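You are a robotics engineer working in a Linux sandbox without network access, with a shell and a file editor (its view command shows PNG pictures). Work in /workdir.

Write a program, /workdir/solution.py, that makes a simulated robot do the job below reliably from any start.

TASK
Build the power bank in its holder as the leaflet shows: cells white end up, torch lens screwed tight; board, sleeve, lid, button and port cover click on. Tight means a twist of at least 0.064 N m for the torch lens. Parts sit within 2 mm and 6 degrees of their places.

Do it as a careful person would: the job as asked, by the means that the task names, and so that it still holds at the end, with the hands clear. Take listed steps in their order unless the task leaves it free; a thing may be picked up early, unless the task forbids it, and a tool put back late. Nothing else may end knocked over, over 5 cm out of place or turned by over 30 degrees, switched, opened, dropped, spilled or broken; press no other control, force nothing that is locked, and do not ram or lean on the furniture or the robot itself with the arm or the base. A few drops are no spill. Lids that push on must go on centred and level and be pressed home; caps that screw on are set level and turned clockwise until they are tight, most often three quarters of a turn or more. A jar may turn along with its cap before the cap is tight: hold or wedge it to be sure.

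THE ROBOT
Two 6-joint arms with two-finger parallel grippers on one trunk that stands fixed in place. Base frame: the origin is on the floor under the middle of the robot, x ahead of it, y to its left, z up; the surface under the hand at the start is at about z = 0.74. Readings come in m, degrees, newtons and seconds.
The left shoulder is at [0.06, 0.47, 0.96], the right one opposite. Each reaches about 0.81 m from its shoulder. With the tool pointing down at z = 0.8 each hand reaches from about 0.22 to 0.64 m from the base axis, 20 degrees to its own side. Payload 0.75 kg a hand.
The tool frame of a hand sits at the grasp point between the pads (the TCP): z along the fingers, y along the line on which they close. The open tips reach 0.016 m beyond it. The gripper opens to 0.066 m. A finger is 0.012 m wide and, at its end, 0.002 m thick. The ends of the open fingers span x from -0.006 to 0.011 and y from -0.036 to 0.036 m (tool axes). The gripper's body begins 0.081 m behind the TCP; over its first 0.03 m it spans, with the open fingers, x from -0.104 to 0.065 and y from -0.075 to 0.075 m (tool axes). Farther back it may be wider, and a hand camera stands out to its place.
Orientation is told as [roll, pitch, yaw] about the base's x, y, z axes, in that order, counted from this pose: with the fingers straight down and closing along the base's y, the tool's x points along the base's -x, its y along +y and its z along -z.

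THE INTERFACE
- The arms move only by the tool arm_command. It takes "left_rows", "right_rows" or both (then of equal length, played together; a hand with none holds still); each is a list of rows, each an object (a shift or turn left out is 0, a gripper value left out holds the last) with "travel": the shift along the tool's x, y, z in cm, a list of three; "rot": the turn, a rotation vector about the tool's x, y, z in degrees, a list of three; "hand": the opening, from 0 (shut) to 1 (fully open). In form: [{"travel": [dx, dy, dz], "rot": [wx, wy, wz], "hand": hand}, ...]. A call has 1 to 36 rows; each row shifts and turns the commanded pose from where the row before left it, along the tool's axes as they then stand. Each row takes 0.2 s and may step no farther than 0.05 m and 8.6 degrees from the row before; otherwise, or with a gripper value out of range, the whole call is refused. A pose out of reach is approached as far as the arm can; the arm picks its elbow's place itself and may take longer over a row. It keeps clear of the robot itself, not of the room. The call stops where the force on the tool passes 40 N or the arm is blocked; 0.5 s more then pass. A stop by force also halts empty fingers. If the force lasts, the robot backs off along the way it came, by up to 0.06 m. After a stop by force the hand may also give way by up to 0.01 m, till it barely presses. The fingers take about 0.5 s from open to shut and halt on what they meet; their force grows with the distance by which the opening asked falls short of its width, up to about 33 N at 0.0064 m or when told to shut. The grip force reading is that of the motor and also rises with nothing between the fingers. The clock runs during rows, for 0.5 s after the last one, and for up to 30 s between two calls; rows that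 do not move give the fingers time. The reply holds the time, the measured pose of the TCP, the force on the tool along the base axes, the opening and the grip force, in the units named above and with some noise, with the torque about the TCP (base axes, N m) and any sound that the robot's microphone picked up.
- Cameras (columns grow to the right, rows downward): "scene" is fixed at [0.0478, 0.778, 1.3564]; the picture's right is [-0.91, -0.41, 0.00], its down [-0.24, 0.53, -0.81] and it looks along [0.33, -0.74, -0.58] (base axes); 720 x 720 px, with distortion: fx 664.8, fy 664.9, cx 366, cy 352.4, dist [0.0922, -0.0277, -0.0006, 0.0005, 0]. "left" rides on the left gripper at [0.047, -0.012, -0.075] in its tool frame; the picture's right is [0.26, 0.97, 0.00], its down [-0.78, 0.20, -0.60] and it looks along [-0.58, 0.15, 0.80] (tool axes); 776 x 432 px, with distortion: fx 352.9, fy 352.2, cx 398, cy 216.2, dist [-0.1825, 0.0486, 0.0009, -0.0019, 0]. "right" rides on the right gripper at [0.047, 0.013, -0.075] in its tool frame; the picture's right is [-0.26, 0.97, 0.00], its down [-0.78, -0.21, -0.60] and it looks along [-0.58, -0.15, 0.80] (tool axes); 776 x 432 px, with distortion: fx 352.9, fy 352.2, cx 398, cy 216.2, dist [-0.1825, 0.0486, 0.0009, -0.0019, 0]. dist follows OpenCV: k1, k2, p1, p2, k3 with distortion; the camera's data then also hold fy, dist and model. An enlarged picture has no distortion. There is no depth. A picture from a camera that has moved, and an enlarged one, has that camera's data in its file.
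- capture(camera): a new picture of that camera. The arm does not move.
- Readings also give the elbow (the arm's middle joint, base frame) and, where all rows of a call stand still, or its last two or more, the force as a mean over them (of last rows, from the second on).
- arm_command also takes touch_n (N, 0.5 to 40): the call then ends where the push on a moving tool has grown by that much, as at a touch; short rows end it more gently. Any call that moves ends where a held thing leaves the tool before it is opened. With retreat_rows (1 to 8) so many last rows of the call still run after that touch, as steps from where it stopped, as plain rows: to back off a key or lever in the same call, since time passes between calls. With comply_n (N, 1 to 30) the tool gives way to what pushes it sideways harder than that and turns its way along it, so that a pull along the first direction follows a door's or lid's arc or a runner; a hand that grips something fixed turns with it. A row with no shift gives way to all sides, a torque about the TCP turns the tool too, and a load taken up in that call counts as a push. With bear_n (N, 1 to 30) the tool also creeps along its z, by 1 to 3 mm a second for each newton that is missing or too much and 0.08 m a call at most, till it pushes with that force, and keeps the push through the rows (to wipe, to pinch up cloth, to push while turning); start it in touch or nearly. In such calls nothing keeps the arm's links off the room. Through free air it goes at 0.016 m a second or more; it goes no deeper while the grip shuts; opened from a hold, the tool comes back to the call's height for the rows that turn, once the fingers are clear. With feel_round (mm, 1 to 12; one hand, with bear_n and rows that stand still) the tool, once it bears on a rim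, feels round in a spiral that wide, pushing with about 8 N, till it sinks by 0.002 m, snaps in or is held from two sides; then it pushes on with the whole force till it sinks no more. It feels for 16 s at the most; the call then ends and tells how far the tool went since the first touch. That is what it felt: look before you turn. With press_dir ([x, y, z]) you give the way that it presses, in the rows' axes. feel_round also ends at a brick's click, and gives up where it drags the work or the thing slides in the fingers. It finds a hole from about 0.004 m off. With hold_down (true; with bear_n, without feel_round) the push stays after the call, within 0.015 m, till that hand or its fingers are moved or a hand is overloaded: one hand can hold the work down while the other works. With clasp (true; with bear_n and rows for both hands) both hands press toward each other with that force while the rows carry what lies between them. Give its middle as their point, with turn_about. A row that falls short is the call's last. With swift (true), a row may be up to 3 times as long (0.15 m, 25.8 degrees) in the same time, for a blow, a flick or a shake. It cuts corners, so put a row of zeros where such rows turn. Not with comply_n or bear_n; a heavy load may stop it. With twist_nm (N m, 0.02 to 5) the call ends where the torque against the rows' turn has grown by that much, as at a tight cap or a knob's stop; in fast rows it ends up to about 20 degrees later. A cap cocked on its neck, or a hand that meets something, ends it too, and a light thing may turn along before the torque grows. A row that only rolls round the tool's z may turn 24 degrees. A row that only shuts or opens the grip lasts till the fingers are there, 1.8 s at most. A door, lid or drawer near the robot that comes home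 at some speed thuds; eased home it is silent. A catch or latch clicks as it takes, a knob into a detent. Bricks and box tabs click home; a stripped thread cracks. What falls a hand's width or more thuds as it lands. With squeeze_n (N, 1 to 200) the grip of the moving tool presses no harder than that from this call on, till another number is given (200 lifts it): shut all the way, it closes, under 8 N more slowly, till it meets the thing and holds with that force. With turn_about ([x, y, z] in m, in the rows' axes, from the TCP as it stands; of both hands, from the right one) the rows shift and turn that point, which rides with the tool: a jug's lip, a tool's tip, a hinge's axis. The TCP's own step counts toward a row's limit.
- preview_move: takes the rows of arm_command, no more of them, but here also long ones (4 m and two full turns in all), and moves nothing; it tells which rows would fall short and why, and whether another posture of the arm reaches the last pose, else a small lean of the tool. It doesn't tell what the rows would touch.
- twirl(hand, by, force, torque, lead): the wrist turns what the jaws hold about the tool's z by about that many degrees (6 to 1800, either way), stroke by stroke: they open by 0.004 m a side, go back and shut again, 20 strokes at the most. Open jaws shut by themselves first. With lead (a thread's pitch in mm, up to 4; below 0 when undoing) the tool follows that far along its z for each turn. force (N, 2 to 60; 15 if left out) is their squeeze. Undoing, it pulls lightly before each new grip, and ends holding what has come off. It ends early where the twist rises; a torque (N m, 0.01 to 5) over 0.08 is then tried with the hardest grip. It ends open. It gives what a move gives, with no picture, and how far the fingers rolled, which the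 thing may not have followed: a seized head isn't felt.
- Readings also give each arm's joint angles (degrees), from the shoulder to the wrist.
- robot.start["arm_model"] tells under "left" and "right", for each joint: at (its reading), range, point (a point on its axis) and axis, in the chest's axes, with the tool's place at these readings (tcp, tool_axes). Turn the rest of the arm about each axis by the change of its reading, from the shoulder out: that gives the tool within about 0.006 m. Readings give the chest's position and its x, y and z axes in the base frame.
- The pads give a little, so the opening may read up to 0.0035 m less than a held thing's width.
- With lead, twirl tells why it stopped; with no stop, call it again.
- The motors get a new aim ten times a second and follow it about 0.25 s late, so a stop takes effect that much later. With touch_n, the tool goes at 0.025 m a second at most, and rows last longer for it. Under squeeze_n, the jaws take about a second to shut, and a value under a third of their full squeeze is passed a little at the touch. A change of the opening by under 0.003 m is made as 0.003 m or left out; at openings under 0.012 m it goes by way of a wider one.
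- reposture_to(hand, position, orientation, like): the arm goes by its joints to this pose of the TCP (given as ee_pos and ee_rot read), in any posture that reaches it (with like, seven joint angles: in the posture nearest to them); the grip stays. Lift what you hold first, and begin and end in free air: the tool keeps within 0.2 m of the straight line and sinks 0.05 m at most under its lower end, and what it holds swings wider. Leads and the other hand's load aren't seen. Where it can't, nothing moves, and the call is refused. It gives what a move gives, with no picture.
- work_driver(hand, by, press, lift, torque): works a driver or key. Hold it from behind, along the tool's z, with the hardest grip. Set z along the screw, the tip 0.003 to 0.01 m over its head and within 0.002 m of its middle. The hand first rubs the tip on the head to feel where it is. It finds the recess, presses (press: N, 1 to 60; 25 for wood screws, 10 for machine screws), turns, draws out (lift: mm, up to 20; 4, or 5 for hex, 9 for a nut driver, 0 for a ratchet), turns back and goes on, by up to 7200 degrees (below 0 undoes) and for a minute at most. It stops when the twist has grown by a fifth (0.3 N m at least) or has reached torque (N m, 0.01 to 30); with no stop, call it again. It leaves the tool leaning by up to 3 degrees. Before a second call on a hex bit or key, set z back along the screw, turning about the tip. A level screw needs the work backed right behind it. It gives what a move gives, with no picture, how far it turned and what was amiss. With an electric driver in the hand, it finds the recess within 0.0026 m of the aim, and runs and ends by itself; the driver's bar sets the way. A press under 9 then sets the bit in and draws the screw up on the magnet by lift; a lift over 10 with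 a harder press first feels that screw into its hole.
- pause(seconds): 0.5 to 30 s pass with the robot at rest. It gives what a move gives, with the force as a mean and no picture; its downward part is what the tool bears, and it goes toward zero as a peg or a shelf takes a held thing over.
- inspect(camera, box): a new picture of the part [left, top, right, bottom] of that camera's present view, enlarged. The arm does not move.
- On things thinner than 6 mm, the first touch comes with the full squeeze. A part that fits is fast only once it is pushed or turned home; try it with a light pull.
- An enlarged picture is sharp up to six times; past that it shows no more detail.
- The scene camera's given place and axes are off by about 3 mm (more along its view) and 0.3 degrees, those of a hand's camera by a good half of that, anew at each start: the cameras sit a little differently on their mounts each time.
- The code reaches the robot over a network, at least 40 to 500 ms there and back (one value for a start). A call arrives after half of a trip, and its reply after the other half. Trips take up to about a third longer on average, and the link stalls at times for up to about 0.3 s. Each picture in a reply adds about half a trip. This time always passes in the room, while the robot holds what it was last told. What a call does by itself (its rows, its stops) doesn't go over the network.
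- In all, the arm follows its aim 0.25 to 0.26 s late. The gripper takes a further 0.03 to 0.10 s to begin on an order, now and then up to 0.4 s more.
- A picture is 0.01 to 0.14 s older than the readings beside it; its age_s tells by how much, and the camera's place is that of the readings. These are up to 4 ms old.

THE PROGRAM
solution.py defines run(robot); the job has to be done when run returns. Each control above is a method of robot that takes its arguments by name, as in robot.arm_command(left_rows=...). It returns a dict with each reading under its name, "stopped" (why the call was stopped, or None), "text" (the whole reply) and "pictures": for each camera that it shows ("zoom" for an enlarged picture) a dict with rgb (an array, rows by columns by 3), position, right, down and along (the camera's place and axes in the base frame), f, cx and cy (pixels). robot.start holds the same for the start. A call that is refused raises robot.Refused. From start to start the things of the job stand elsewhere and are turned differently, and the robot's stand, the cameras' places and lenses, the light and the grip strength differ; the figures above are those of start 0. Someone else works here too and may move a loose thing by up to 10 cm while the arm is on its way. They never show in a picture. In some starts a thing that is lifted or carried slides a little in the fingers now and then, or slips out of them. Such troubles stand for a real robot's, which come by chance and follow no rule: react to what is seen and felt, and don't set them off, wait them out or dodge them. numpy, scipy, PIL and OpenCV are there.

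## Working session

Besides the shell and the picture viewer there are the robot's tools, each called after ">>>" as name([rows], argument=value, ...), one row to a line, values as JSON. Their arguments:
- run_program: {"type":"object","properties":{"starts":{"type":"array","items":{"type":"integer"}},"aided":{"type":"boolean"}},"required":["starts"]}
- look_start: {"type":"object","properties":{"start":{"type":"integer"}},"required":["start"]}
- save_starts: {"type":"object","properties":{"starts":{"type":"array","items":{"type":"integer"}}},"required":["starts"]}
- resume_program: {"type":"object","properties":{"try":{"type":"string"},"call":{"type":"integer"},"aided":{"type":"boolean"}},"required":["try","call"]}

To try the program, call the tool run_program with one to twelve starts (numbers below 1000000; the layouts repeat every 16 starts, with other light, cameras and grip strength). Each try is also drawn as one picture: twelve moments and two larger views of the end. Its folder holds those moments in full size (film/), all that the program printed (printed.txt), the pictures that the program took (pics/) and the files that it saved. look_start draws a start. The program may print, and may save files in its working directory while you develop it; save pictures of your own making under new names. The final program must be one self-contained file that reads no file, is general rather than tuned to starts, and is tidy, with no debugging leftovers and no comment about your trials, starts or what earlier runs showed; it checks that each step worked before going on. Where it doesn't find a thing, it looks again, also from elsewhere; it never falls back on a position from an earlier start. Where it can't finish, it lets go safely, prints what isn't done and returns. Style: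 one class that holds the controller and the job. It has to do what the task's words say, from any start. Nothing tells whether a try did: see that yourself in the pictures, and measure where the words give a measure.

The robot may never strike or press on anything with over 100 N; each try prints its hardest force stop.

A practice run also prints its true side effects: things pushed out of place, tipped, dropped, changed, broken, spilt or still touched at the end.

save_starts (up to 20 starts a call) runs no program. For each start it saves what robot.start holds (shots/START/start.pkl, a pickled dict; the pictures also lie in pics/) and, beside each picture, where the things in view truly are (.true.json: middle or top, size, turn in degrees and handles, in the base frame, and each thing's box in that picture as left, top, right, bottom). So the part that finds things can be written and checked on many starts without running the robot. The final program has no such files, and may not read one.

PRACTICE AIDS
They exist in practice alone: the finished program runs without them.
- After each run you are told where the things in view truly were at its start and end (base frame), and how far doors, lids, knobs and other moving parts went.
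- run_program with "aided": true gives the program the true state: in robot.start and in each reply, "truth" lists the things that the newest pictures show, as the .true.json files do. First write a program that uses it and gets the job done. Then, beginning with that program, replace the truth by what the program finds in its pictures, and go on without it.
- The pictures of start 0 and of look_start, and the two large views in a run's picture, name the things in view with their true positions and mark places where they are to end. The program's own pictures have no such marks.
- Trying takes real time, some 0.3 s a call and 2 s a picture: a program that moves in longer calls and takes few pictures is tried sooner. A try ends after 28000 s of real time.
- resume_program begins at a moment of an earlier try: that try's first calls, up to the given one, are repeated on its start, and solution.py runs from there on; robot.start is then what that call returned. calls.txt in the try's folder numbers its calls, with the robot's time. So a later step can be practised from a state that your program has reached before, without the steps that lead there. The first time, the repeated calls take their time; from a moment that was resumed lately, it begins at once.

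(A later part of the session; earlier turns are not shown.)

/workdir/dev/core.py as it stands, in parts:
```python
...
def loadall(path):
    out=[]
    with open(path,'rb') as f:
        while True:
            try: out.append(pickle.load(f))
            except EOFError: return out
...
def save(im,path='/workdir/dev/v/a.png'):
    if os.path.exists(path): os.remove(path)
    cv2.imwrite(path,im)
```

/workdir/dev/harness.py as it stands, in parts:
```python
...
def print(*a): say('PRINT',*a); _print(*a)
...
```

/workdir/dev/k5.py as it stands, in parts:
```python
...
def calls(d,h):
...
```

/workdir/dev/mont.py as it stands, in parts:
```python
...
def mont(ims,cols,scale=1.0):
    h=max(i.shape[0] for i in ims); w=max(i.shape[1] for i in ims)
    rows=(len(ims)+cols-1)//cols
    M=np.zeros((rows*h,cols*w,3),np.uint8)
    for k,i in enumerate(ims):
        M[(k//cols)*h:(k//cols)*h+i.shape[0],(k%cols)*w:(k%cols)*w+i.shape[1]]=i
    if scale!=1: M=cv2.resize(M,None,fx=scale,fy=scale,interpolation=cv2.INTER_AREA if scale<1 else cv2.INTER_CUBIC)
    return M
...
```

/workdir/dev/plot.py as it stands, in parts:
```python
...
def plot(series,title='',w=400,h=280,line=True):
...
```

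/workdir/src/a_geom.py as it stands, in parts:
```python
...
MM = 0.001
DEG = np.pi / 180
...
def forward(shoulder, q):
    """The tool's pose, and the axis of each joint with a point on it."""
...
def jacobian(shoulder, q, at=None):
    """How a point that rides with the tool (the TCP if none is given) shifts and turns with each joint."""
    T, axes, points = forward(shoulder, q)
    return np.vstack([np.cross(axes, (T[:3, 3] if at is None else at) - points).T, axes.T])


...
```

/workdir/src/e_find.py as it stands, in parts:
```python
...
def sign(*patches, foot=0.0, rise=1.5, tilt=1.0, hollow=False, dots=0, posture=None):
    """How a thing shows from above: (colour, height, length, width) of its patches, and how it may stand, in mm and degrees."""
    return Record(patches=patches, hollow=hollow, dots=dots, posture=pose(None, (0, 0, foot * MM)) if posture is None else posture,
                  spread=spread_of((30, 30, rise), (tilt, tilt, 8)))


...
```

```bash
cd /workdir; sed -n '/SURVEY/,$p' runs/021_start16/log.txt | cut -c1-190 | head -120
```

```text
46 60s SURVEY deep[348 189] blue[338 -59] red[426 -58] holder[476  99] shallow[ 320 -336] rack[517 342] sleeve[ 533 -287] lid[ 419 -219] board[513 -56] cell[355 298] cell[377 128] cell[345 4
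46 60s PLAN blue [338.0 -59.4 751.0 0.0 0.0 91.3] left direct cost 1.7 lean -8 at [-15.0 0.0 0.1] cpu 0.3
50 107s look l blue:215/1.00/1 
52 109s look l blue:249/1.00/2 board?:41/0.41/1 
54 111s look l blue:259/1.00/3 
55 113s steer 1 [0.8 0.6 0.8 0.6 0.1 -0.4]
56 115s attach blue width 41.7 32.9
58 116s look l blue:234/0.99/2 hand[0.6 0.2 -0.4 2.1 -0.1 0.3]
60 121s look l blue:234/0.95/0 hand[0.5 0.1 -0.3 2.2 -0.2 0.3]
62 123s look l blue:235/0.95/0 hand[0.3 0.2 -0.5 2.1 -0.1 0.3]
64 125s look l blue:234/0.95/0 hand[0.1 0.2 -0.7 2.0 0.0 0.3]
65 127s steer 1 [-0.1 -0.1 0.4 -0.0 0.1 0.1]
    f 66 [-0.6 -0.2 13.1 -0.1 0.0 179.9] F [2.3 -1.7 -0.5] M [0.02 0.01 0.01]
68 130s look l blue:252/0.96/8 
68 130s REL blue [-0.3 -0.5 3.7 0.1 4.8 -0.0] sd [0.0 0.1 0.2 0.1 0.3 0.1]
68 130s PLAN deep [348.8 189.6 740.0 -0.1 0.2 2.5] left direct cost 0.7 lean 0 at [0.0 0.0 18.7] cpu 0.2
70 138s look l deep:281/1.00/2 
72 140s look l deep:291/1.00/1 
74 142s look l deep:297/0.99/1 
75 144s steer 1 [-0.2 0.1 -0.6 0.2 0.1 0.1]
76 146s attach deep width 42.8 33.0
78 148s look l deep:265/0.95/0 hand[0.2 -0.6 0.1 0.1 0.0 -0.1]
80 155s look l deep:266/0.89/0 hand[0.2 -0.7 0.1 -0.1 0.1 -0.1]
82 157s look l deep:266/0.97/0 hand[0.2 -0.6 0.1 -0.2 0.0 -0.1]
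84 159s look l deep:266/1.00/0 hand[0.3 -0.7 0.1 -0.1 0.0 -0.1]
94 172s steer 10 [1.1 0.0 -0.7 0.2 -1.0 0.1]
    f 95 [0.8 -0.2 2.7 -0.1 -0.2 0.3] F [0.7 -2.5 4.6] M [0.28 0.16 0.05]
    f 96 [1.0 -0.2 2.5 -0.0 -0.1 0.1] F [-2.0 -0.1 4.7] M [0.3  0.2  0.11]
    f 97 [0.7 0.1 3.1 -0.0 -0.0 0.1] F [-2.4 1.6 -0.2] M [-0.06 -0.08  0.01]
99 178s look l deep:298/0.93/7 
99 178s REL deep [1.1 2.3 3.2 -0.1 4.9 -1.1] sd [0.1 0.1 0.2 0.1 0.2 0.1]
99 178s PLAN cell [549.0 149.4 739.2 -0.0 0.0 -4.0] left direct cost 0.6 lean -8 at [0.0 0.0 59.9] cpu 0.3
101 183s look l cell:97/0.93/3 
103 185s look l cell:97/0.94/1 
106 189s steer 3 [0.2 -0.1 0.6 0.2 0.2 0.5]
107 191s attach cell width 16.8 32.6
109 192s look l cell:69/0.97/0 hand[-1.0 -0.5 0.8 0.4 -0.6 -0.1]
111 196s look l cell:69/0.91/0 hand[-0.6 -0.7 0.3 0.5 -0.5 -0.1]
113 198s look l cell:69/0.97/0 hand[-0.7 -0.7 0.3 0.5 -0.9 -0.1]
115 200s look l cell:69/0.91/0 hand[-0.8 -0.7 0.4 0.5 -0.8 -0.1]
125 213s steer 10 [0.8 0.3 -0.3 0.4 0.2 1.2]
    f 126 [0.9 0.1 22.0 0.3 -0.1 75.2] F [-4.2 3.1 0.1] M [-0.06 -0.03  0.  ]
    f 127 [2.4 0.1 22.0 0.2 -0.4 75.3] F [1.2 -1.2 -0.8] M [-0.01 -0.06  0.01]
    f 128 [3.4 1.2 21.6 0.4 -0.5 74.9] F [4.0 -4.6 -0.6] M [0.08 0.02 0.03]
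    f 129 [5.9 3.5 20.0 1.0 -1.2 75.5] F [-1.6 0.1 9.0] M [ 0.    0.13 -0.04]
    f 130 [5.6 3.3 15.4 0.9 -1.2 75.5] F [1.2 -2.1 -1.7] M [ 0.06  0.03 -0.01]
132 227s look l cell?:69/0.13/2 
134 229s look l cell?:71/0.14/3 
PRINT Trying again: the cell isn't where it should be.
136 234s look l blue?:34/0.03/0 holder?:56/0.46/6 
138 237s look l  
140 240s look l  
142 244s look l  
144 247s look l  
146 249s look l  
148 251s look l  
150 253s look l  
152 255s look l  
154 258s look l  
156 260s look l  
158 262s look l  
160 264s look l  
162 267s look l  
165 276s look r  
167 277s look r  
169 279s look r  
171 282s look r  
173 284s look r  
175 286s look r  
177 289s look r  
179 291s look r  
181 293s look r  
183 295s look r  
185 297s look r  
185 297s SURVEY deep[477  98] blue[476 101] red[427 -58] holder[475  99] shallow[ 320 -336] rack[518 342] sleeve[ 533 -287] lid[ 420 -219] board[514 -56] cell[356 297] cell[377 128] cell[346
188 308s look l  
190 310s look l  
192 313s look l  
194 315s look l  
196 317s look l  
198 319s look l  
200 322s look l  
202 325s look l  
204 327s look l  
206 329s look l  
208 332s look l  
211 342s look r  
213 345s look r  
215 347s look r  
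217 349s look r  
219 351s look r  
221 353s look r  
223 356s look r  
225 358s look r  
227 360s look r  
229 362s look r  
231 364s look r  
231 364s SURVEY deep[477  98] blue[476 101] red[426 -58] holder[475  99] shallow[ 320 -336] rack[518 342] sleeve[ 533 -287] lid[ 419 -219] board[514 -56] cell[356 297] cell[377 128] cell[347
Traceback (most recent call last):
  File "solution.py", line 1562, in install
    self.release(carry)
    ~~~~~~~~~~~~^^^^^^^
  File "solution.py", line 1678, in release
    part=carry.arm.held; super().release(carry); say(s.t(),'REL',part.kind,fp(inverse(s.goal(carry.task))@part.pose),'sd',fmt(np.sqrt(np.diag(part.seen.spread))*U6))
                         ~~~~~~~~~~~~~~~^^^^^^^
  File "solution.py", line 1530, in release
    self.confirm(arm, part)
    ~~~~~~~~~~~~^^^^^^^^^^^
  File "solution.py", line 1432, in confirm
    raise RuntimeError(f"the {thing.kind} isn't where it should be")
RuntimeError: the cell isn't where it should be

During handling of the above exception, another exception occurred:

Traceback (most recent call last):
  File "solution.py", line 1698, in run
    try: s.build()
         ~~~~~~~^^
  File "solution.py", line 1620, in build
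    self.install(kind, base, at)
```

```bash
cd /workdir; cat dev/k5.py; cat dev/core.py; cat dev/show.py; ls dev
```

```text
import sys; sys.path.insert(0,'/workdir/dev')
from core import *
def calls(d,h):
    tape=loadall(d+'/tape.pkl'); r0=tape[0][3]
    chest=pose(np.array(r0["chest axes"]).T,r0["chest position"]); sh=apply(chest,r0["arm_model"][h]["point"][1])
    aim=read_pose(r0,h); out=[]; q0=joints_for(sh,aim); last=r0
    for n,name,kw,r in tape[1:]:
        if name=='capture': continue
        q=joints_for(sh,read_pose(r,h))
        if name=='arm_command' and h+'_rows' in kw:
            A=[joints_for(sh,aim)]
            for row in kw[h+'_rows']: aim=aim@pose(rotation(np.array(row['rot'])*DEG),np.array(row['travel'])/100); A.append(joints_for(sh,aim))
            if r['stopped']: aim=read_pose(r,h)
            else: out.append(Record(n=n,A=np.array(A),q0=q0,q=q,F=np.array(r[h+'_ft_force']),M=np.array(r[h+'_torque']),sh=sh,w=r[h+'_width'],g=r[h+'_gripper_force'],dt=r['t']-last['t'],qr=np.array(r[h+'_joint angles']),kw=kw))
        elif name=='twirl': aim=read_pose(r,h)
        q0=q; last=r
    return out
if __name__=='__main__':
  for d in sorted(glob.glob('runs/021*')):
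    for h in HANDS:
        C=calls(d,h)
        if len(C)<40: continue
        txt=''
        for j in range(6):
            X=[];Y=[]
            for c in C:
                a=c.A[:,j]; dq=c.q[j]-c.q0[j]; k=max(len(a)-6,0); mv=a[-1]-a[k]
                if abs(dq)>0.3*DEG and mv*dq>0 and np.all(np.diff(a[k:])*mv>=-1e-6) and abs(c.F[2])<5 and abs(mv)>0.3*DEG: X.append(np.sign(dq)); Y.append((a[-1]-c.q[j])/DEG)
            X=np.array(X);Y=np.array(Y); p,m=np.median(Y[X>0]),np.median(Y[X<0])
            txt+=' | %5.2f %5.2f ~%.2f'%((p+m)/2,(p-m)/2,np.std(Y-np.where(X>0,p,m)))
        print(d[-2:],h[0],'%3d'%len(C),txt)
import glob,os,sys,json,pickle
for _f in ['src/a_geom.py','src/b_shapes.py','dev/shapes2.py','src/c_vision.py','src/d_parts.py']+sorted(glob.glob('/workdir/src/e_*.py')):
    _p=os.path.join('/workdir',_f); exec(compile(open(_p).read(),_p,'exec'))
open('/tmp/main_all.py','w').write(open('/workdir/src/f_main.py').read()+open('/workdir/src/g_job.py').read())
exec(compile(open('/tmp/main_all.py').read(),'/tmp/main_all.py','exec'))
sys.path.insert(0,'/workdir/dev')
from mont import mont
np.set_printoptions(suppress=True,precision=2,linewidth=200)
U6=np.r_[[1000]*3,[1/DEG]*3]
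def fmt(v): return '['+' '.join('%.1f'%x for x in v)+']'
def fp(T): return fmt(np.r_[T[:3,3]*1000,rotation_vector(T[:3,:3]@rot_z(-yaw_of(T)))[:2]/DEG,yaw_of(T)/DEG])
def loadall(path):
    out=[]
    with open(path,'rb') as f:
        while True:
            try: out.append(pickle.load(f))
            except EOFError: return out
def rundir(r):
    c=sorted(glob.glob('/workdir/runs/%03d_*'%int(r))) if str(r).isdigit() else [r]
    return c[0]
def load_pic(png):
    p=json.load(open(png[:-4]+'.json')); p['rgb']=cv2.imread(png)[:,:,::-1].copy(); return p
def views_of(r):
    """call number -> (view, things)"""
    d=rundir(r); tape=loadall(d+'/tape.pkl'); shots=[t for t in tape if t[1] in('capture','inspect')]
    pngs=[p for p in sorted(glob.glob(d+'/pics/*.png'),key=lambda p:int(os.path.basename(p).split('_')[0])) if not os.path.basename(p).startswith('000')]
    pngs=pngs[len(pngs)-len(shots):] if len(pngs)>=len(shots) else pngs
    file={t[0]:p for t,p in zip(shots,pngs)}
    out={}
    for n,name,P,w,mount,things in loadall(d+'/views.pkl'):
        if n in file: out[n]=(file[n],name,P,w,mount,things)
    return out
def open_view(rec):
    f,name,P,w,mount,things=rec
    v=make_view(load_pic(f),finger_screens(w,mount)); v.pose=P; v.name=name; v.width=w; v.mount=mount
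    return v,[Record(kind=k,pose=T,shape=SHAPES[k],good=g,held=h) for k,T,g,h in things]
def overlay(v,things,scale=2,crop=None,label=''):
    im=np.clip(v.rgb,0,255).astype(np.uint8)[:,:,::-1]
    x0,y0,x1,y1=crop or (0,0,*v.size)
    im=cv2.resize(im[y0:y1,x0:x1],None,fx=scale,fy=scale,interpolation=cv2.INTER_CUBIC)
    for t in things:
        e=outline(v,t,[s for o in things if o is not t for s in placed_solids(o)])
        if e is None: continue
        col=(0,255,255) if getattr(t,'good',True) else (255,0,255)
        for p in ((e.pixels-(x0,y0)+0.5)*scale-0.5): cv2.circle(im,(int(round(p[0])),int(round(p[1]))),0 if scale<1.5 else 1,col,-1)
    cv2.putText(im,label,(4,16),0,0.55,(0,255,0),1)
    return im
def save(im,path='/workdir/dev/v/a.png'):
    if os.path.exists(path): os.remove(path)
    cv2.imwrite(path,im)
import sys; sys.path.insert(0,'/workdir/dev')
from core import *
import argparse
ap=argparse.ArgumentParser(); ap.add_argument('run'); ap.add_argument('n',nargs='*',type=int); ap.add_argument('-s',type=float,default=1); ap.add_argument('-c',type=int,nargs=4); ap.add_argument('-k',type=int,default=2); ap.add_argument('-p',action='store_true'); ap.add_argument('-o',default='a')
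a=ap.parse_args(); V=views_of(a.run)
if not a.n: print(list(V)); sys.exit()
ims=[]
for n in a.n:
    n=min(V,key=lambda m:abs(m-n)); v,th=open_view(V[n]); ims.append(overlay(v,[] if a.p else th,a.s,a.c,'%d %s'%(n,v.name)))
save(mont(ims,min(a.k,len(ims))),'/workdir/dev/v/%s.png'%a.o)
ba.py
bot.py
core.py
dims.py
dry.py
e2.py
e3.py
e4.py
e5.py
e6.py
e7.py
e8.py
e9.py
harness.py
k1.py
k2.py
k3.py
k4.py
k5.py
kin.py
lib.py
mont.py
offline.py
ortho.py
p1.py
p2.py
plot.py
rect.py
seed1.py
shapes2.py
shapes_dev.py
show.py
t1.py
t2.py
t3.py
t4.py
t5.py
t6.py
t7.py
t8.py
v
v1.py
v10.py
v11.py
v12.py
v2.py
v3.py
v4.py
v5.py
v6.py
v7.py
v8.py
v9.py
x1.py
x2.py
x3.py
x4.py
```

```bash
cd /workdir; cat dev/plot.py | head -40; python3 - <<'E'
import sys; sys.path.insert(0,'/workdir/dev')
from k5 import *
t=loadall('runs/021_start18/tape.pkl')
for n,name,kw,r in t[94:97]:
    print(n,name,str(kw)[:300]); print(r['text']); print({k:v for k,v in r.items() if k not in('text',)})
E
```

```text
import cv2,numpy as np
COL=[(200,0,0),(0,140,0),(0,0,220),(0,140,200),(180,0,180),(120,120,0),(0,0,0)]
def plot(series,title='',w=400,h=280,line=True):
    im=np.full((h,w,3),255,np.uint8)
    X=np.concatenate([np.asarray(s[0],float) for s in series]);Y=np.concatenate([np.asarray(s[1],float) for s in series])
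    x0,x1,y0,y1=X.min(),X.max()+1e-9,Y.min(),Y.max()+1e-9
    f=lambda x,y:(int(45+(x-x0)/(x1-x0)*(w-55)),int(h-20-(y-y0)/(y1-y0)*(h-45)))
    for t in np.linspace(0,1,5):
        y=y0+t*(y1-y0);x=x0+t*(x1-x0)
        cv2.line(im,f(x0,y),f(x1,y),(225,)*3);cv2.putText(im,'%.2f'%y,(1,f(x0,y)[1]+4),0,0.38,(0,0,0))
        cv2.line(im,f(x,y0),f(x,y1),(225,)*3);cv2.putText(im,'%.2f'%x,(f(x,y0)[0]-18,h-5),0,0.38,(0,0,0))
    for k,s in enumerate(series):
        P=[f(x,y) for x,y in zip(s[0],s[1])]
        for p in P: cv2.circle(im,p,2,COL[k%7],-1)
        if line: cv2.polylines(im,[np.array(P)],False,COL[k%7],1,cv2.LINE_AA)
    cv2.putText(im,title,(50,14),0,0.45,(0,0,0)); return im
94 arm_command {'left_rows': [{'travel': [0.04205717191140268, 0.10190756523518751, 0.14978700285549484], 'rot': [-0.30844678277884263, 0.22250643429454187, 0.15316307121477996]}, {'travel': [0.0, 0.0, 0.0], 'rot': [0.0, 0.0, 0.0]}]}
t: 137.1
left_ee_pos: [0.4306, 0.0918, 0.7862]
left_ee_rot: [3.6, 12.0, -94.3]
left_ft_force: [-1.5, 3.5, 0.5]
left_torque: [0.06, 0.09, 0.01]
left_width: 0.0428
left_gripper_force: 27.5
left_joint angles: [49.7, 51.9, 0.0, 61.1, -11.5, 73.4, -41.2]
left_elbow: [0.2359, 0.2621, 1.098]
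right_ee_pos: [0.318, -0.4015, 0.9863]
right_ee_rot: [2.7, -1.2, 31.1]
right_ft_force: [-0.8, -0.6, -0.5]
right_torque: [-0.03, -0.04, 0.03]
right_width: 0.0661
right_gripper_force: 0.0
right_joint angles: [12.7, -15.7, 0.0, 121.0, 3.0, 74.4, -19.4]
right_elbow: [0.0371, -0.475, 1.2649]
left joints allow a turn about the tool's z of: [130.0, -210.0]
chest position: [-0.0002, 0.0, 0.9599]
chest axes: [[1.0, 0.0, 0.0], [0.0, 1.0, 0.0], [0.0, 0.0, 1.0]]
{'stopped': None, 't': 137.1, 'left_ee_pos': [0.4306, 0.0918, 0.7862], 'left_ee_rot': [3.6, 12.0, -94.3], 'left_ft_force': [-1.5, 3.5, 0.5], 'left_torque': [0.06, 0.09, 0.01], 'left_width': 0.0428, 'left_gripper_force': 27.5, 'left_joint angles': [49.7, 51.9, 0.0, 61.1, -11.5, 73.4, -41.2], 'left_elbow': [0.2359, 0.2621, 1.098], 'right_ee_pos': [0.318, -0.4015, 0.9863], 'right_ee_rot': [2.7, -1.2, 31.1], 'right_ft_force': [-0.8, -0.6, -0.5], 'right_torque': [-0.03, -0.04, 0.03], 'right_width': 0.0661, 'right_gripper_force': 0.0, 'right_joint angles': [12.7, -15.7, 0.0, 121.0, 3.0, 74.4, -19.4], 'right_elbow': [0.0371, -0.475, 1.2649], "left joints allow a turn about the tool's z of": [130.0, -210.0], 'chest position': [-0.0002, 0.0, 0.9599], 'chest axes': [[1.0, 0.0, 0.0], [0.0, 1.0, 0.0], [0.0, 0.0, 1.0]], 'pictures': {}}
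95 arm_command {'left_rows': [{'travel': [-0.008587897687339918, 0.21533199100901568, -0.5582399587286346], 'rot': [0.18339027272565409, 0.32902881412711543, 0.30948838282538804]}, {'travel': [0.0, 0.0, 0.0], 'rot': [0.0, 0.0, 0.0]}]}
t: 138.1
left_ee_pos: [0.4324, 0.0906, 0.7909]
left_ee_rot: [3.6, 12.1, -94.7]
left_ft_force: [-1.8, 3.3, -0.4]
left_torque: [-0.06, -0.03, 0.01]
left_width: 0.0428
left_gripper_force: 26.8
left_joint angles: [49.7, 51.9, 0.0, 60.1, -11.5, 74.4, -41.7]
left_elbow: [0.2369, 0.2619, 1.0978]
right_ee_pos: [0.318, -0.4015, 0.9863]
right_ee_rot: [2.7, -1.2, 31.1]
right_ft_force: [-0.1, 0.1, 0.2]
right_torque: [0.02, 0.02, 0.01]
right_width: 0.0661
right_gripper_force: 0.1
right_joint angles: [12.7, -15.7, 0.0, 121.0, 3.0, 74.4, -19.4]
right_elbow: [0.0371, -0.475, 1.2649]
left joints allow a turn about the tool's z of: [130.0, -210.0]
chest position: [-0.0002, 0.0, 0.9599]
chest axes: [[1.0, 0.0, 0.0], [0.0, 1.0, 0.0], [0.0, 0.0, 1.0]]
{'stopped': None, 't': 138.1, 'left_ee_pos': [0.4324, 0.0906, 0.7909], 'left_ee_rot': [3.6, 12.1, -94.7], 'left_ft_force': [-1.8, 3.3, -0.4], 'left_torque': [-0.06, -0.03, 0.01], 'left_width': 0.0428, 'left_gripper_force': 26.8, 'left_joint angles': [49.7, 51.9, 0.0, 60.1, -11.5, 74.4, -41.7], 'left_elbow': [0.2369, 0.2619, 1.0978], 'right_ee_pos': [0.318, -0.4015, 0.9863], 'right_ee_rot': [2.7, -1.2, 31.1], 'right_ft_force': [-0.1, 0.1, 0.2], 'right_torque': [0.02, 0.02, 0.01], 'right_width': 0.0661, 'right_gripper_force': 0.1, 'right_joint angles': [12.7, -15.7, 0.0, 121.0, 3.0, 74.4, -19.4], 'right_elbow': [0.0371, -0.475, 1.2649], "left joints allow a turn about the tool's z of": [130.0, -210.0], 'chest position': [-0.0002, 0.0, 0.9599], 'chest axes': [[1.0, 0.0, 0.0], [0.0, 1.0, 0.0], [0.0, 0.0, 1.0]], 'pictures':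 {}}
96 arm_command {'left_rows': [{'travel': [-0.02841517772911306, 0.13480679295986286, -0.7224529975391802], 'rot': [-0.6892123088111767, -1.456481205747007, -0.7164807241302528]}, {'travel': [-0.02385247222446152, 0.06363191205284724, -0.2031100103068062], 'rot': [-0.3782143513511402, -0.5868337215164215, -0.159009
t: 139.4
left_ee_pos: [0.4327, 0.0894, 0.7893]
left_ee_rot: [4.4, 10.8, -94.4]
left_ft_force: [2.9, -3.9, 1.1]
left_torque: [0.2, 0.0, 0.02]
left_width: 0.0428
left_gripper_force: 26.5
left_joint angles: [49.6, 51.1, 0.0, 61.9, -11.3, 72.0, -41.3]
left_elbow: [0.2359, 0.2638, 1.102]
right_ee_pos: [0.318, -0.4015, 0.9863]
right_ee_rot: [2.7, -1.2, 31.1]
right_ft_force: [0.0, 0.1, 0.2]
right_torque: [-0.03, 0.0, 0.02]
right_width: 0.0661
right_gripper_force: 0.1
right_joint angles: [12.7, -15.7, 0.0, 121.0, 3.1, 74.4, -19.4]
right_elbow: [0.0371, -0.475, 1.2649]
left joints allow a turn about the tool's z of: [130.0, -210.0]
chest position: [-0.0002, 0.0, 0.9599]
chest axes: [[1.0, 0.0, 0.0], [0.0, 1.0, 0.0], [0.0, 0.0, 1.0]]
{'stopped': None, 't': 139.4, 'left_ee_pos': [0.4327, 0.0894, 0.7893], 'left_ee_rot': [4.4, 10.8, -94.4], 'left_ft_force': [2.9, -3.9, 1.1], 'left_torque': [0.2, 0.0, 0.02], 'left_width': 0.0428, 'left_gripper_force': 26.5, 'left_joint angles': [49.6, 51.1, 0.0, 61.9, -11.3, 72.0, -41.3], 'left_elbow': [0.2359, 0.2638, 1.102], 'right_ee_pos': [0.318, -0.4015, 0.9863], 'right_ee_rot': [2.7, -1.2, 31.1], 'right_ft_force': [0.0, 0.1, 0.2], 'right_torque': [-0.03, 0.0, 0.02], 'right_width': 0.0661, 'right_gripper_force': 0.1, 'right_joint angles': [12.7, -15.7, 0.0, 121.0, 3.1, 74.4, -19.4], 'right_elbow': [0.0371, -0.475, 1.2649], "left joints allow a turn about the tool's z of": [130.0, -210.0], 'chest position': [-0.0002, 0.0, 0.9599], 'chest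 axes': [[1.0, 0.0, 0.0], [0.0, 1.0, 0.0], [0.0, 0.0, 1.0]], 'pictures': {}}
```

```bash
cd /workdir; cat > dev/k6.py <<'E'
import sys; sys.path.insert(0,'/workdir/dev')
from k5 import *
from plot import plot
d,h=sys.argv[1],sys.argv[2]
C=calls(d,h); ims=[]
for j in range(6):
    S=[[[],[]] for _ in range(3)]
    for c in C:
        a=c.A[:,j]; dq=c.q[j]-c.q0[j]; k=max(len(a)-6,0); mv=a[-1]-a[k]
        dr=abs(dq)>0.3*DEG and mv*dq>0 and np.all(np.diff(a[k:])*mv>=-1e-6) and abs(c.F[2])<6 and abs(mv)>0.3*DEG
        g=(0 if dq>0 else 2) if dr else 1
        S[g][0].append(c.n if len(sys.argv)<4 else c.q[int(sys.argv[3]) if sys.argv[3]!='s' else j]/DEG); S[g][1].append(np.clip((a[-1]-c.q[j])/DEG,-2.5,2.5))
    ims.append(plot([S[0],[S[0][0][:1],S[0][1][:1]],S[2]],'joint %d'%j,w=660,h=300,line=False))
save(mont(ims,2))
E
python3 dev/k6.py runs/021_start18 left
```

```text
(no output)
```

View /workdir/dev/v/a.png

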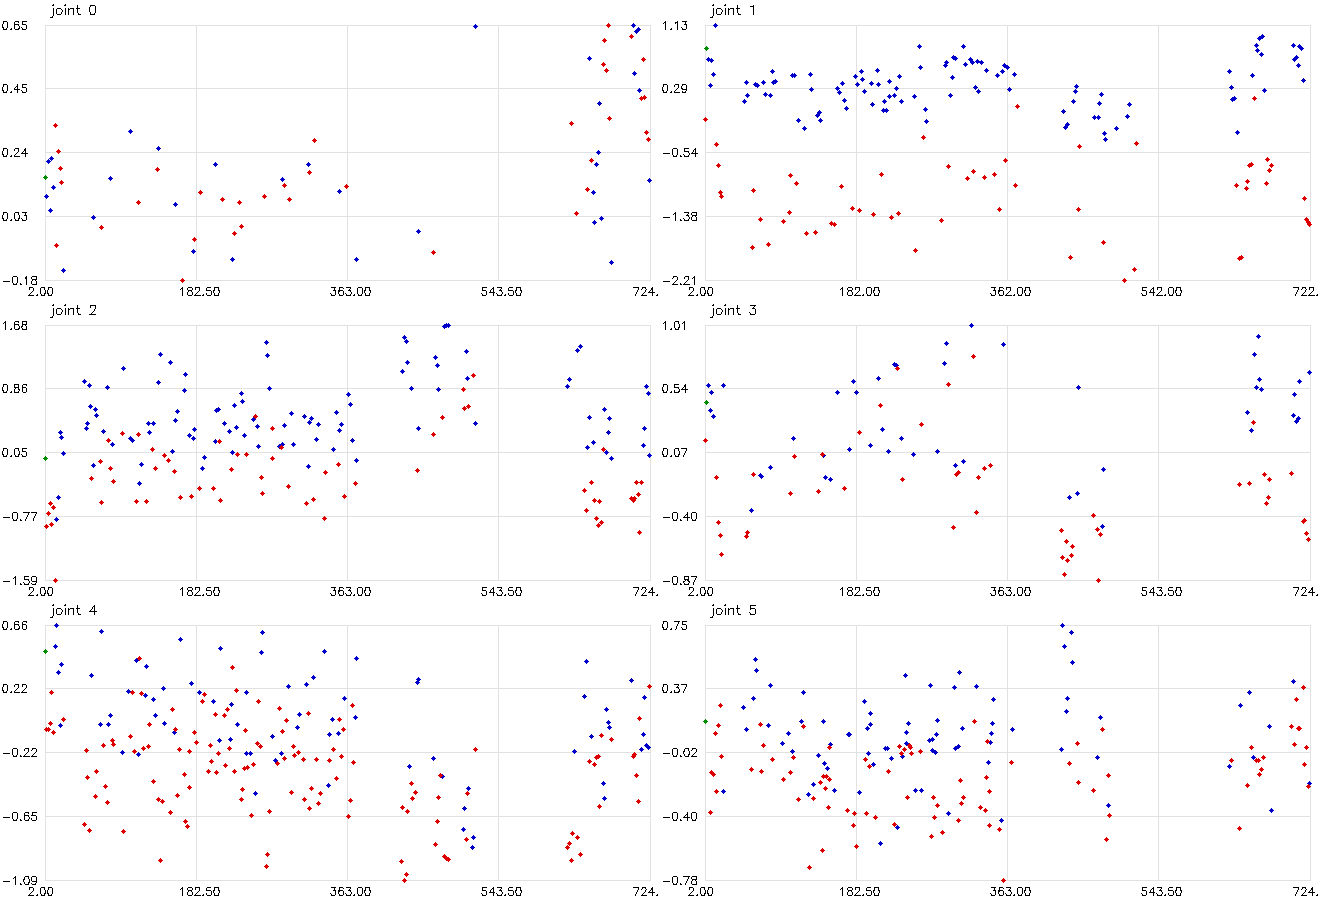

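```bash
cd /workdir; cat > dev/k7.py <<'E'
import sys; sys.path.insert(0,'/workdir/dev')
from k5 import *
from plot import plot
d,h=sys.argv[1],sys.argv[2]
C=calls(d,h); ims=[]
for c in C: c.tau=jacobian(c.sh,c.q).T@np.r_[c.F,c.M]; c.lag=(c.A[-1]-c.q)/DEG
T=np.array([c.tau for c in C]); L=np.array([c.lag for c in C]); N=np.array([c.n for c in C])
for j in range(6):
    # differences between consecutive small calls
    k=[i for i in range(1,len(C)) if np.abs(C[i].q-C[i-1].q).max()<3*DEG]; k=np.array(k)
    dT=T[k,j]-T[k-1,j]; dL=L[k,j]-L[k-1,j]; s=(dT@dL)/(dL@dL)
    print(j,'K %.0f Nm/rad'%(-s/DEG),'res deg %.3f'%np.std(dL-dT/s), 'tau sd %.2f'%T[:,j].std())
    ims.append(plot([(L[:,j],T[:,j])],'joint %d tau vs lag'%j,w=440,h=220,line=False))
    ims.append(plot([(N,L[:,j]-T[:,j]/s)],'joint %d lag-tau/K vs n'%j,w=880,h=220,line=True))
save(np.vstack([np.hstack(ims[2*j:2*j+2]) for j in range(6)]))
E
python3 dev/k7.py runs/021_start18 left
```

```text
0 K 3 Nm/rad res deg 7.144 tau sd 0.27
1 K 114 Nm/rad res deg 0.908 tau sd 2.11
2 K 145 Nm/rad res deg 0.470 tau sd 1.32
3 K 21 Nm/rad res deg 0.485 tau sd 0.17
4 K 5 Nm/rad res deg 5.429 tau sd 0.44
5 K 1 Nm/rad res deg 1.925 tau sd 0.02
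```

View /workdir/dev/v/a.png

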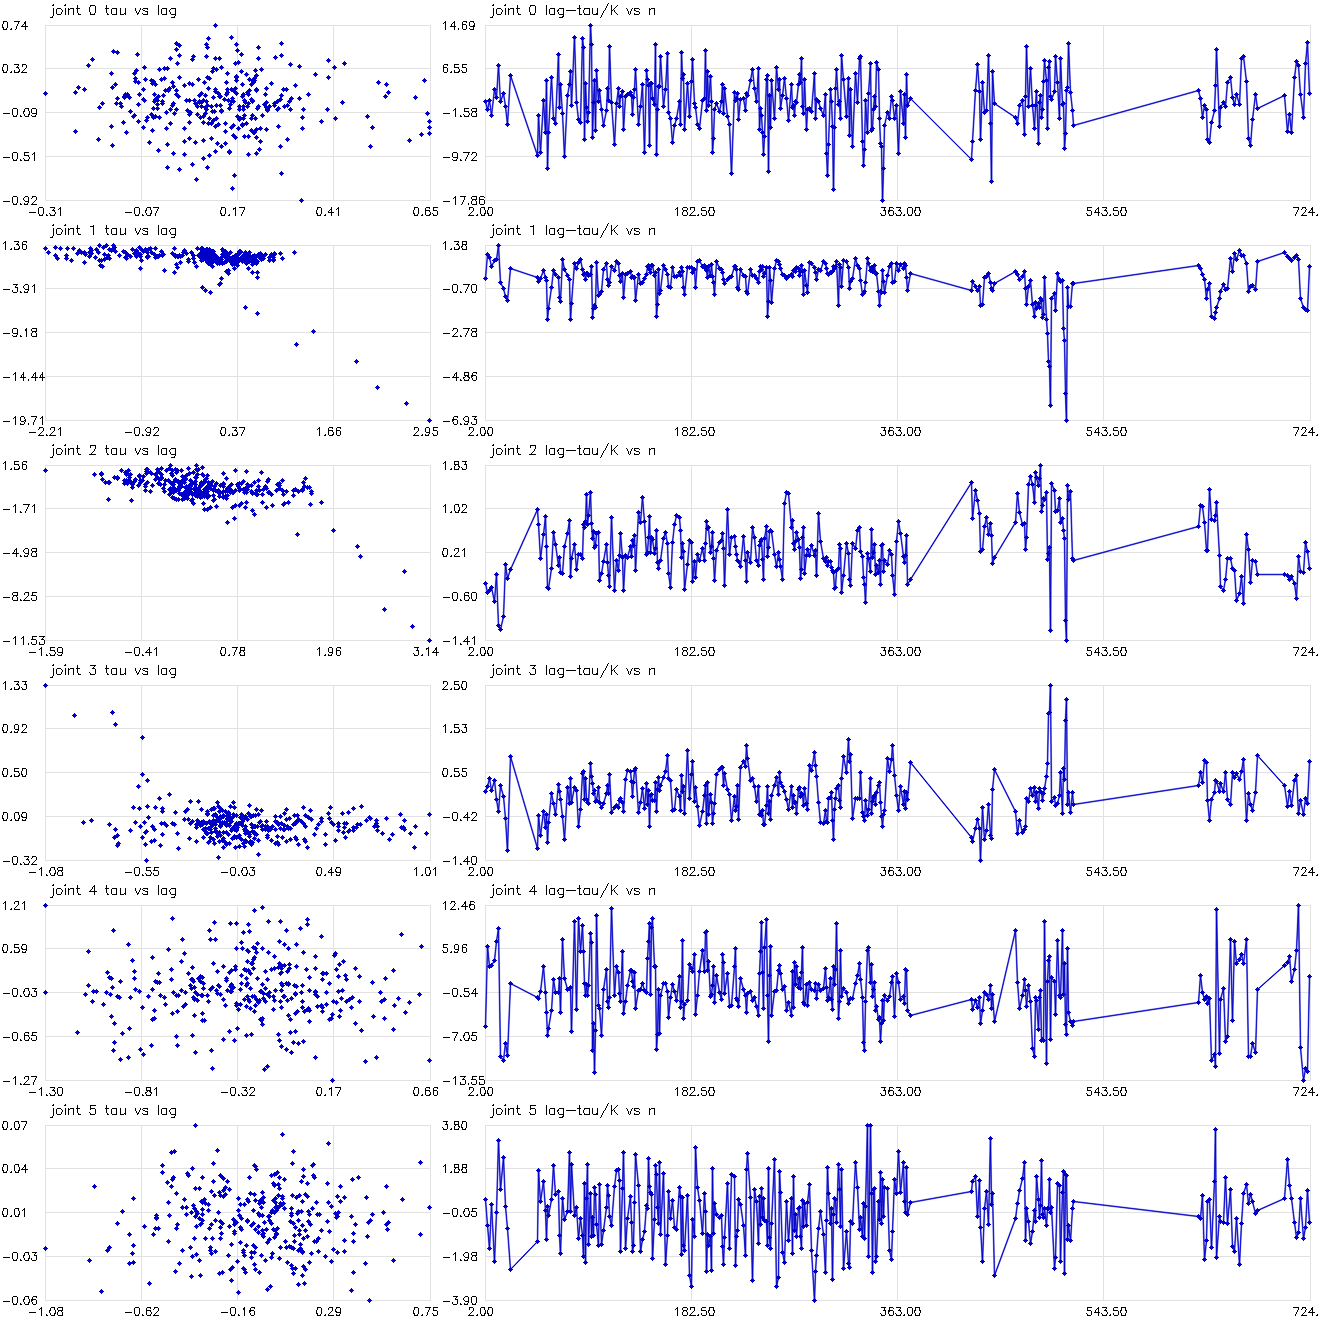

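```bash
cd /workdir; cat > dev/k8.py <<'E'
import sys; sys.path.insert(0,'/workdir/dev')
from k5 import *
for d,h in (('runs/021_start18','left'),('runs/021_start18','right'),('runs/021_start19','left'),('runs/021_start29','left')):
  C=[c for c in calls(d,h) if c.n<600]
  print(d,h,len(C))
  for j in range(6):
    R=[]
    for c in C:
        a=c.A[:,j]; dq=c.q[j]-c.q0[j]; k=max(len(a)-6,0); mv=a[-1]-a[k]
        if abs(dq)>0.25*DEG and mv*dq>0 and np.all(np.diff(a[k:])*mv>=-1e-6) and abs(c.F[2])<6 and abs(mv)>0.25*DEG: R.append(c)
    y=np.array([(c.A[-1,j]-c.q[j])/DEG for c in R]); s=np.array([np.sign(c.q[j]-c.q0[j]) for c in R]); Q=np.array([c.q for c in R]); one=np.ones(len(R))
    v=np.array([(c.A[-2,j]-c.A[max(len(c.A)-4,0),j])/DEG for c in R]); P=np.array([forward(c.sh,c.q)[0][:3].ravel() for c in R])
    def f(*cols):
        X=np.column_stack(cols); b=np.linalg.lstsq(X,y,rcond=None)[0]; return np.sqrt(((y-X@b)**2).sum()/max(len(y)-X.shape[1],1)),b
    print(j,len(R),'sign %.2f'%f(one,s)[0],'+v %.2f'%f(one,s,v)[0],'+q %.2f'%f(one,s,v,Q[:,:5],np.sin(Q[:,5]),np.cos(Q[:,5]))[0],'+P %.2f'%f(one,s,v,P)[0],f(one,s,v,Q[:,:5],np.sin(Q[:,5]),np.cos(Q[:,5]))[1])
E
python3 dev/k8.py
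```

```text
runs/021_start18 left 307
0 44 sign 0.15 +v 0.15 +q 0.15 +P 0.16 [-0.25  0.02  0.05 -0.29  0.02  0.13  0.35 -0.03 -0.03 -0.05]
1 137 sign 0.37 +v 0.38 +q 0.27 +P 0.25 [-0.17  0.78 -0.01 -0.15 -0.81  0.02  0.24 -0.17 -0.04  0.33]
2 144 sign 0.50 +v 0.50 +q 0.42 +P 0.40 [-2.43  0.31  0.01  0.06  1.46  0.86 -0.96  0.9   0.15 -0.46]
3 88 sign 0.37 +v 0.36 +q 0.14 +P 0.15 [-0.07  0.09  0.01  1.32  0.41  0.35  0.77  0.19 -0.1   0.18]
4 186 sign 0.34 +v 0.34 +q 0.29 +P 0.28 [ 0.53  0.12  0.03  0.03 -0.57 -0.16  0.46 -0.29 -0.07  0.27]
5 158 sign 0.26 +v 0.26 +q 0.20 +P 0.19 [ 0.48  0.08  0.04 -0.77 -0.47 -0.34 -0.42 -0.26  0.04 -0.1 ]
runs/021_start18 right 132
0 26 sign 0.23 +v 0.23 +q 0.16 +P 0.17 [ 0.12  0.22 -0.03 -0.41  0.09  0.41  0.06 -0.11 -0.15 -0.15]
1 56 sign 0.39 +v 0.39 +q 0.31 +P 0.33 [ 1.39  0.77 -0.01  0.14 -0.82 -0.13  0.03 -0.63 -0.43 -0.38]
2 56 sign 0.37 +v 0.38 +q 0.35 +P 0.35 [-0.7   0.41  0.02  0.33  0.14 -0.2  -0.1   0.15  0.17  0.34]
3 71 sign 0.44 +v 0.40 +q 0.30 +P 0.30 [-3.12  0.03  0.03  1.32  0.34  0.65 -0.15  0.47  0.42 -0.08]
4 63 sign 0.31 +v 0.31 +q 0.29 +P 0.31 [ 2.03  0.1   0.03 -0.34 -0.67 -0.65 -0.1  -0.19 -0.47 -0.19]
5 75 sign 0.33 +v 0.34 +q 0.28 +P 0.25 [ 1.38  0.09  0.01 -0.55  0.05 -0.13  0.43 -0.51 -0.22  0.22]
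runs/021_start19 left 251
0 28 sign 0.14 +v 0.14 +q 0.13 +P 0.15 [-1.23  0.12  0.   -0.05  0.76  0.4   0.34  0.21 -0.12 -0.02]
1 116 sign 0.33 +v 0.33 +q 0.23 +P 0.23 [-1.94  0.87 -0.   -0.55 -0.25  0.63 -0.43  0.29 -0.03 -0.05]
2 119 sign 0.40 +v 0.40 +q 0.32 +P 0.31 [-2.23  0.27  0.04 -0.77  0.84  0.52  0.63  0.37  0.3   0.23]
3 89 sign 0.30 +v 0.30 +q 0.18 +P 0.17 [ 1.03  0.09  0.01  1.14  0.05  0.12  0.29 -0.05 -0.    0.01]
4 156 sign 0.30 +v 0.29 +q 0.25 +P 0.25 [ 0.82  0.09  0.05  0.26 -0.47 -0.14  0.02 -0.11 -0.14 -0.05]
5 143 sign 0.26 +v 0.26 +q 0.21 +P 0.21 [-0.54  0.07  0.03 -0.2   0.37 -0.1   0.2   0.17 -0.14 -0.01]
runs/021_start29 left 181
0 53 sign 0.20 +v 0.20 +q 0.16 +P 0.16 [-0.25  0.11  0.01 -0.5  -0.11 -0.14  0.17 -0.06 -0.03  0.37]
1 109 sign 0.38 +v 0.38 +q 0.24 +P 0.23 [-1.17  0.75 -0.    0.12 -0.38  0.59  0.06  0.16  0.03 -0.14]
2 107 sign 0.42 +v 0.42 +q 0.32 +P 0.32 [ 0.65  0.36 -0.01 -0.21  0.38 -0.33 -0.78 -0.28  0.15  0.17]
3 77 sign 0.36 +v 0.35 +q 0.19 +P 0.18 [ 0.07  0.09  0.01  1.26  0.54  0.31  0.29  0.05  0.03 -0.07]
4 125 sign 0.27 +v 0.27 +q 0.24 +P 0.24 [-1.48  0.13  0.02  0.05  0.07  0.47 -0.08  0.46 -0.05  0.03]
5 98 sign 0.23 +v 0.23 +q 0.21 +P 0.21 [-0.89  0.1   0.01 -0.65  0.15  0.34  0.07 -0.05  0.02 -0.03]
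```

```bash
cd /workdir; cat > dev/k8.py <<'E'
import sys; sys.path.insert(0,'/workdir/dev')
from k5 import *
from plot import plot
ims=[]
def rows(C,feat):
    X=[];Y=[];M=[]
    for c in C:
        Ji=np.linalg.inv(jacobian(c.sh,c.q,c.p0))
        for j in range(6):
            a=c.A[:,j]; dq=c.q[j]-c.q0[j]; k=max(len(a)-6,0); mv=a[-1]-a[k]
            if abs(dq)>0.25*DEG and mv*dq>0 and np.all(np.diff(a[k:])*mv>=-1e-6) and abs(c.F[2])<6 and abs(mv)>0.25*DEG:
                e=np.eye(6)[j]; g=jacobian(c.sh,c.q)[2,j]
                x=[e*np.sign(dq),e]
                if 'G' in feat: x.append(Ji[j]*np.r_[[MM]*3,[DEG]*3]/DEG)
                if 'g' in feat: x.append(e*g)
                if 'v' in feat: x.append(e*(a[-2]-a[max(len(a)-4,0)])/DEG)
                X.append(np.concatenate(x)); Y.append((a[-1]-c.q[j])/DEG); M.append((j,c.n,c.q[j]/DEG,np.sign(dq),dq/DEG))
    return np.array(X),np.array(Y),np.array(M)
for d,h in (('runs/021_start18','left'),('runs/021_start18','right'),('runs/021_start19','left'),('runs/021_start29','left')):
  C=[c for c in calls(d,h) if c.n<600]
  for c in C: c.p0=forward(c.sh,C[0].A[0])[0][:3,3]
  print(d,h,len(C))
  for feat in ('','G','Gg','Ggv'):
    X,Y,M=rows(C,feat); b=np.linalg.solve(X.T@X+1e-3*np.eye(X.shape[1]),X.T@Y); r=Y-X@b
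    print(' ',feat,np.array([r[M[:,0]==j].std() for j in range(6)]),b if feat=='Ggv' else '')
  if len(ims)<12:
    for j in range(6):
        m=M[:,0]==j; ims.append(plot([(M[m&(M[:,3]==s),2],r[m&(M[:,3]==s)]) for s in (1,-1)],'joint %d vs q'%j,w=440,h=240,line=False))
save(mont(ims,3))
E
python3 dev/k8.py
```

```text
runs/021_start18 left 307
   [0.15 0.37 0.5  0.37 0.33 0.26] 
  G [0.15 0.33 0.44 0.19 0.31 0.22] 
  Gg [0.16 0.28 0.43 0.15 0.3  0.22] 
  Ggv [0.15 0.28 0.43 0.15 0.3  0.21] [ 0.05  0.77  0.32  0.09  0.12  0.09  0.14  0.17  0.14 -0.06 -0.19 -0.08 -0.69  0.64 -6.41  0.85  0.88 -0.03  0.    2.57  1.63  5.55  0.21 -0.    0.06  0.    0.01  0.01  0.03  0.04]
runs/021_start18 right 132
   [0.22 0.38 0.37 0.43 0.31 0.33] 
  G [0.17 0.37 0.36 0.31 0.28 0.28] 
  Gg [0.17 0.36 0.36 0.31 0.28 0.28] 
  Ggv [0.16 0.36 0.36 0.3  0.28 0.28] [ 0.12  0.81  0.42  0.02  0.14  0.11 -0.01 -0.87  0.05 -0.16 -0.14  0.28  0.77  0.92 -6.68 -0.85  0.59  0.21  0.    0.59  0.39 -0.15  0.91  0.   -0.02 -0.03  0.01  0.05  0.02  0.  ]
runs/021_start19 left 251
   [0.13 0.32 0.4  0.3  0.29 0.26] 
  G [0.12 0.29 0.33 0.16 0.26 0.23] 
  Gg [0.12 0.24 0.33 0.16 0.26 0.22] 
  Ggv [0.12 0.24 0.33 0.16 0.25 0.22] [ 0.11  0.87  0.28  0.09  0.09  0.07  0.    0.01 -0.29 -0.02  0.04  0.03 -0.53  0.69 -6.26  0.85  0.51  0.    0.    2.12  0.27  0.87  0.2   0.   -0.01 -0.01  0.03  0.02  0.05  0.03]
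runs/021_start29 left 181
   [0.19 0.38 0.41 0.35 0.27 0.23] 
  G [0.16 0.32 0.3  0.24 0.24 0.21] 
  Gg [0.16 0.24 0.3  0.23 0.23 0.2 ] 
  Ggv [0.16 0.24 0.3  0.22 0.23 0.2 ] [ 0.07  0.75  0.34  0.06  0.12  0.12  0.08  0.41 -0.19  0.02 -0.29 -0.06 -0.61  0.55 -5.53  0.63  0.95 -0.07  0.    3.14  0.27  1.01  2.39  0.    0.01  0.    0.    0.02  0.02  0.01]
```

View /workdir/dev/v/a.png

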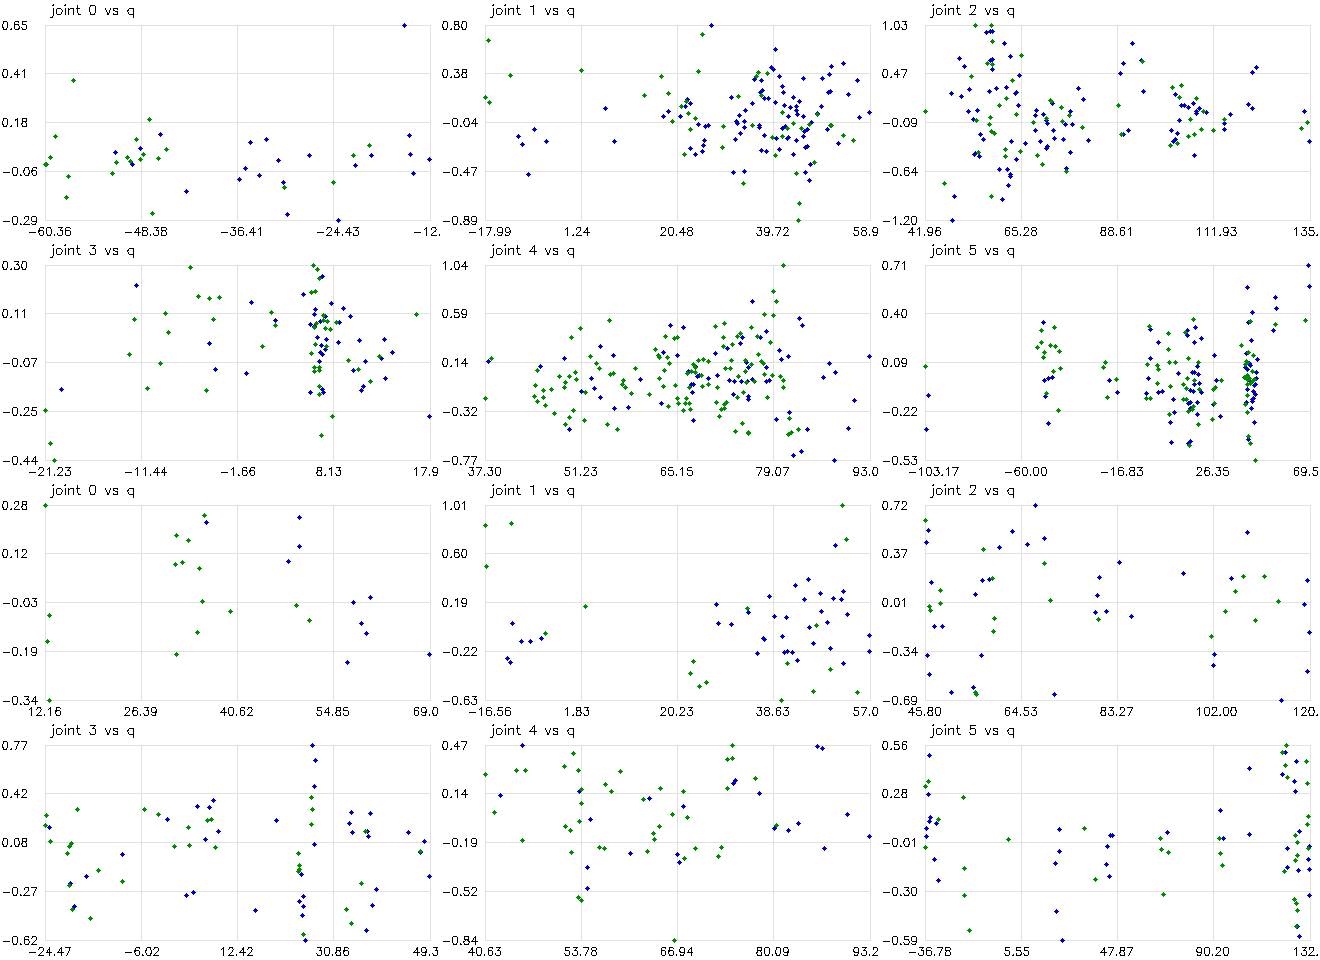

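```bash
cd /workdir; for f in dev/e[2-9].py dev/x[1-4].py; do echo "== $f $(wc -l < $f)"; grep -m3 -n "range\|stair\|step" $f | cut -c1-160; done; ls runs | cut -d_ -f1 | uniq | tr '\n' ' '
```

```text
== dev/e2.py 17
== dev/e3.py 31
== dev/e4.py 14
13:    for k in range(4): b.play(h,[T]*20)
== dev/e5.py 9
7:        for k in list(range(1,21))+list(range(19,-1,-1)):
== dev/e6.py 41
5:    for trial in range(4):
9:        for k in range(1,7):
27:    b.play(h,[shifted(G,[0,0,-0.005*k]) for k in range(1,11)],touch_n=4); say('touch4')
== dev/e7.py 9
== dev/e8.py 12
4:    for k in range(6): b.play(h,[T0]*30)
== dev/e9.py 10
4:    for k in range(6): b.play(h,[T0]*30)
7:        for k in list(range(1,17))+list(range(15,-1,-1)):
== dev/x1.py 13
== dev/x2.py 17
== dev/x3.py 26
== dev/x4.py 11
7:        for k,x in enumerate(np.arange(0.26,0.75,0.08)):
002 003 004 005 006 007 008 009 010 011 012 013 014 015 016 017 018 019 020 021 
```

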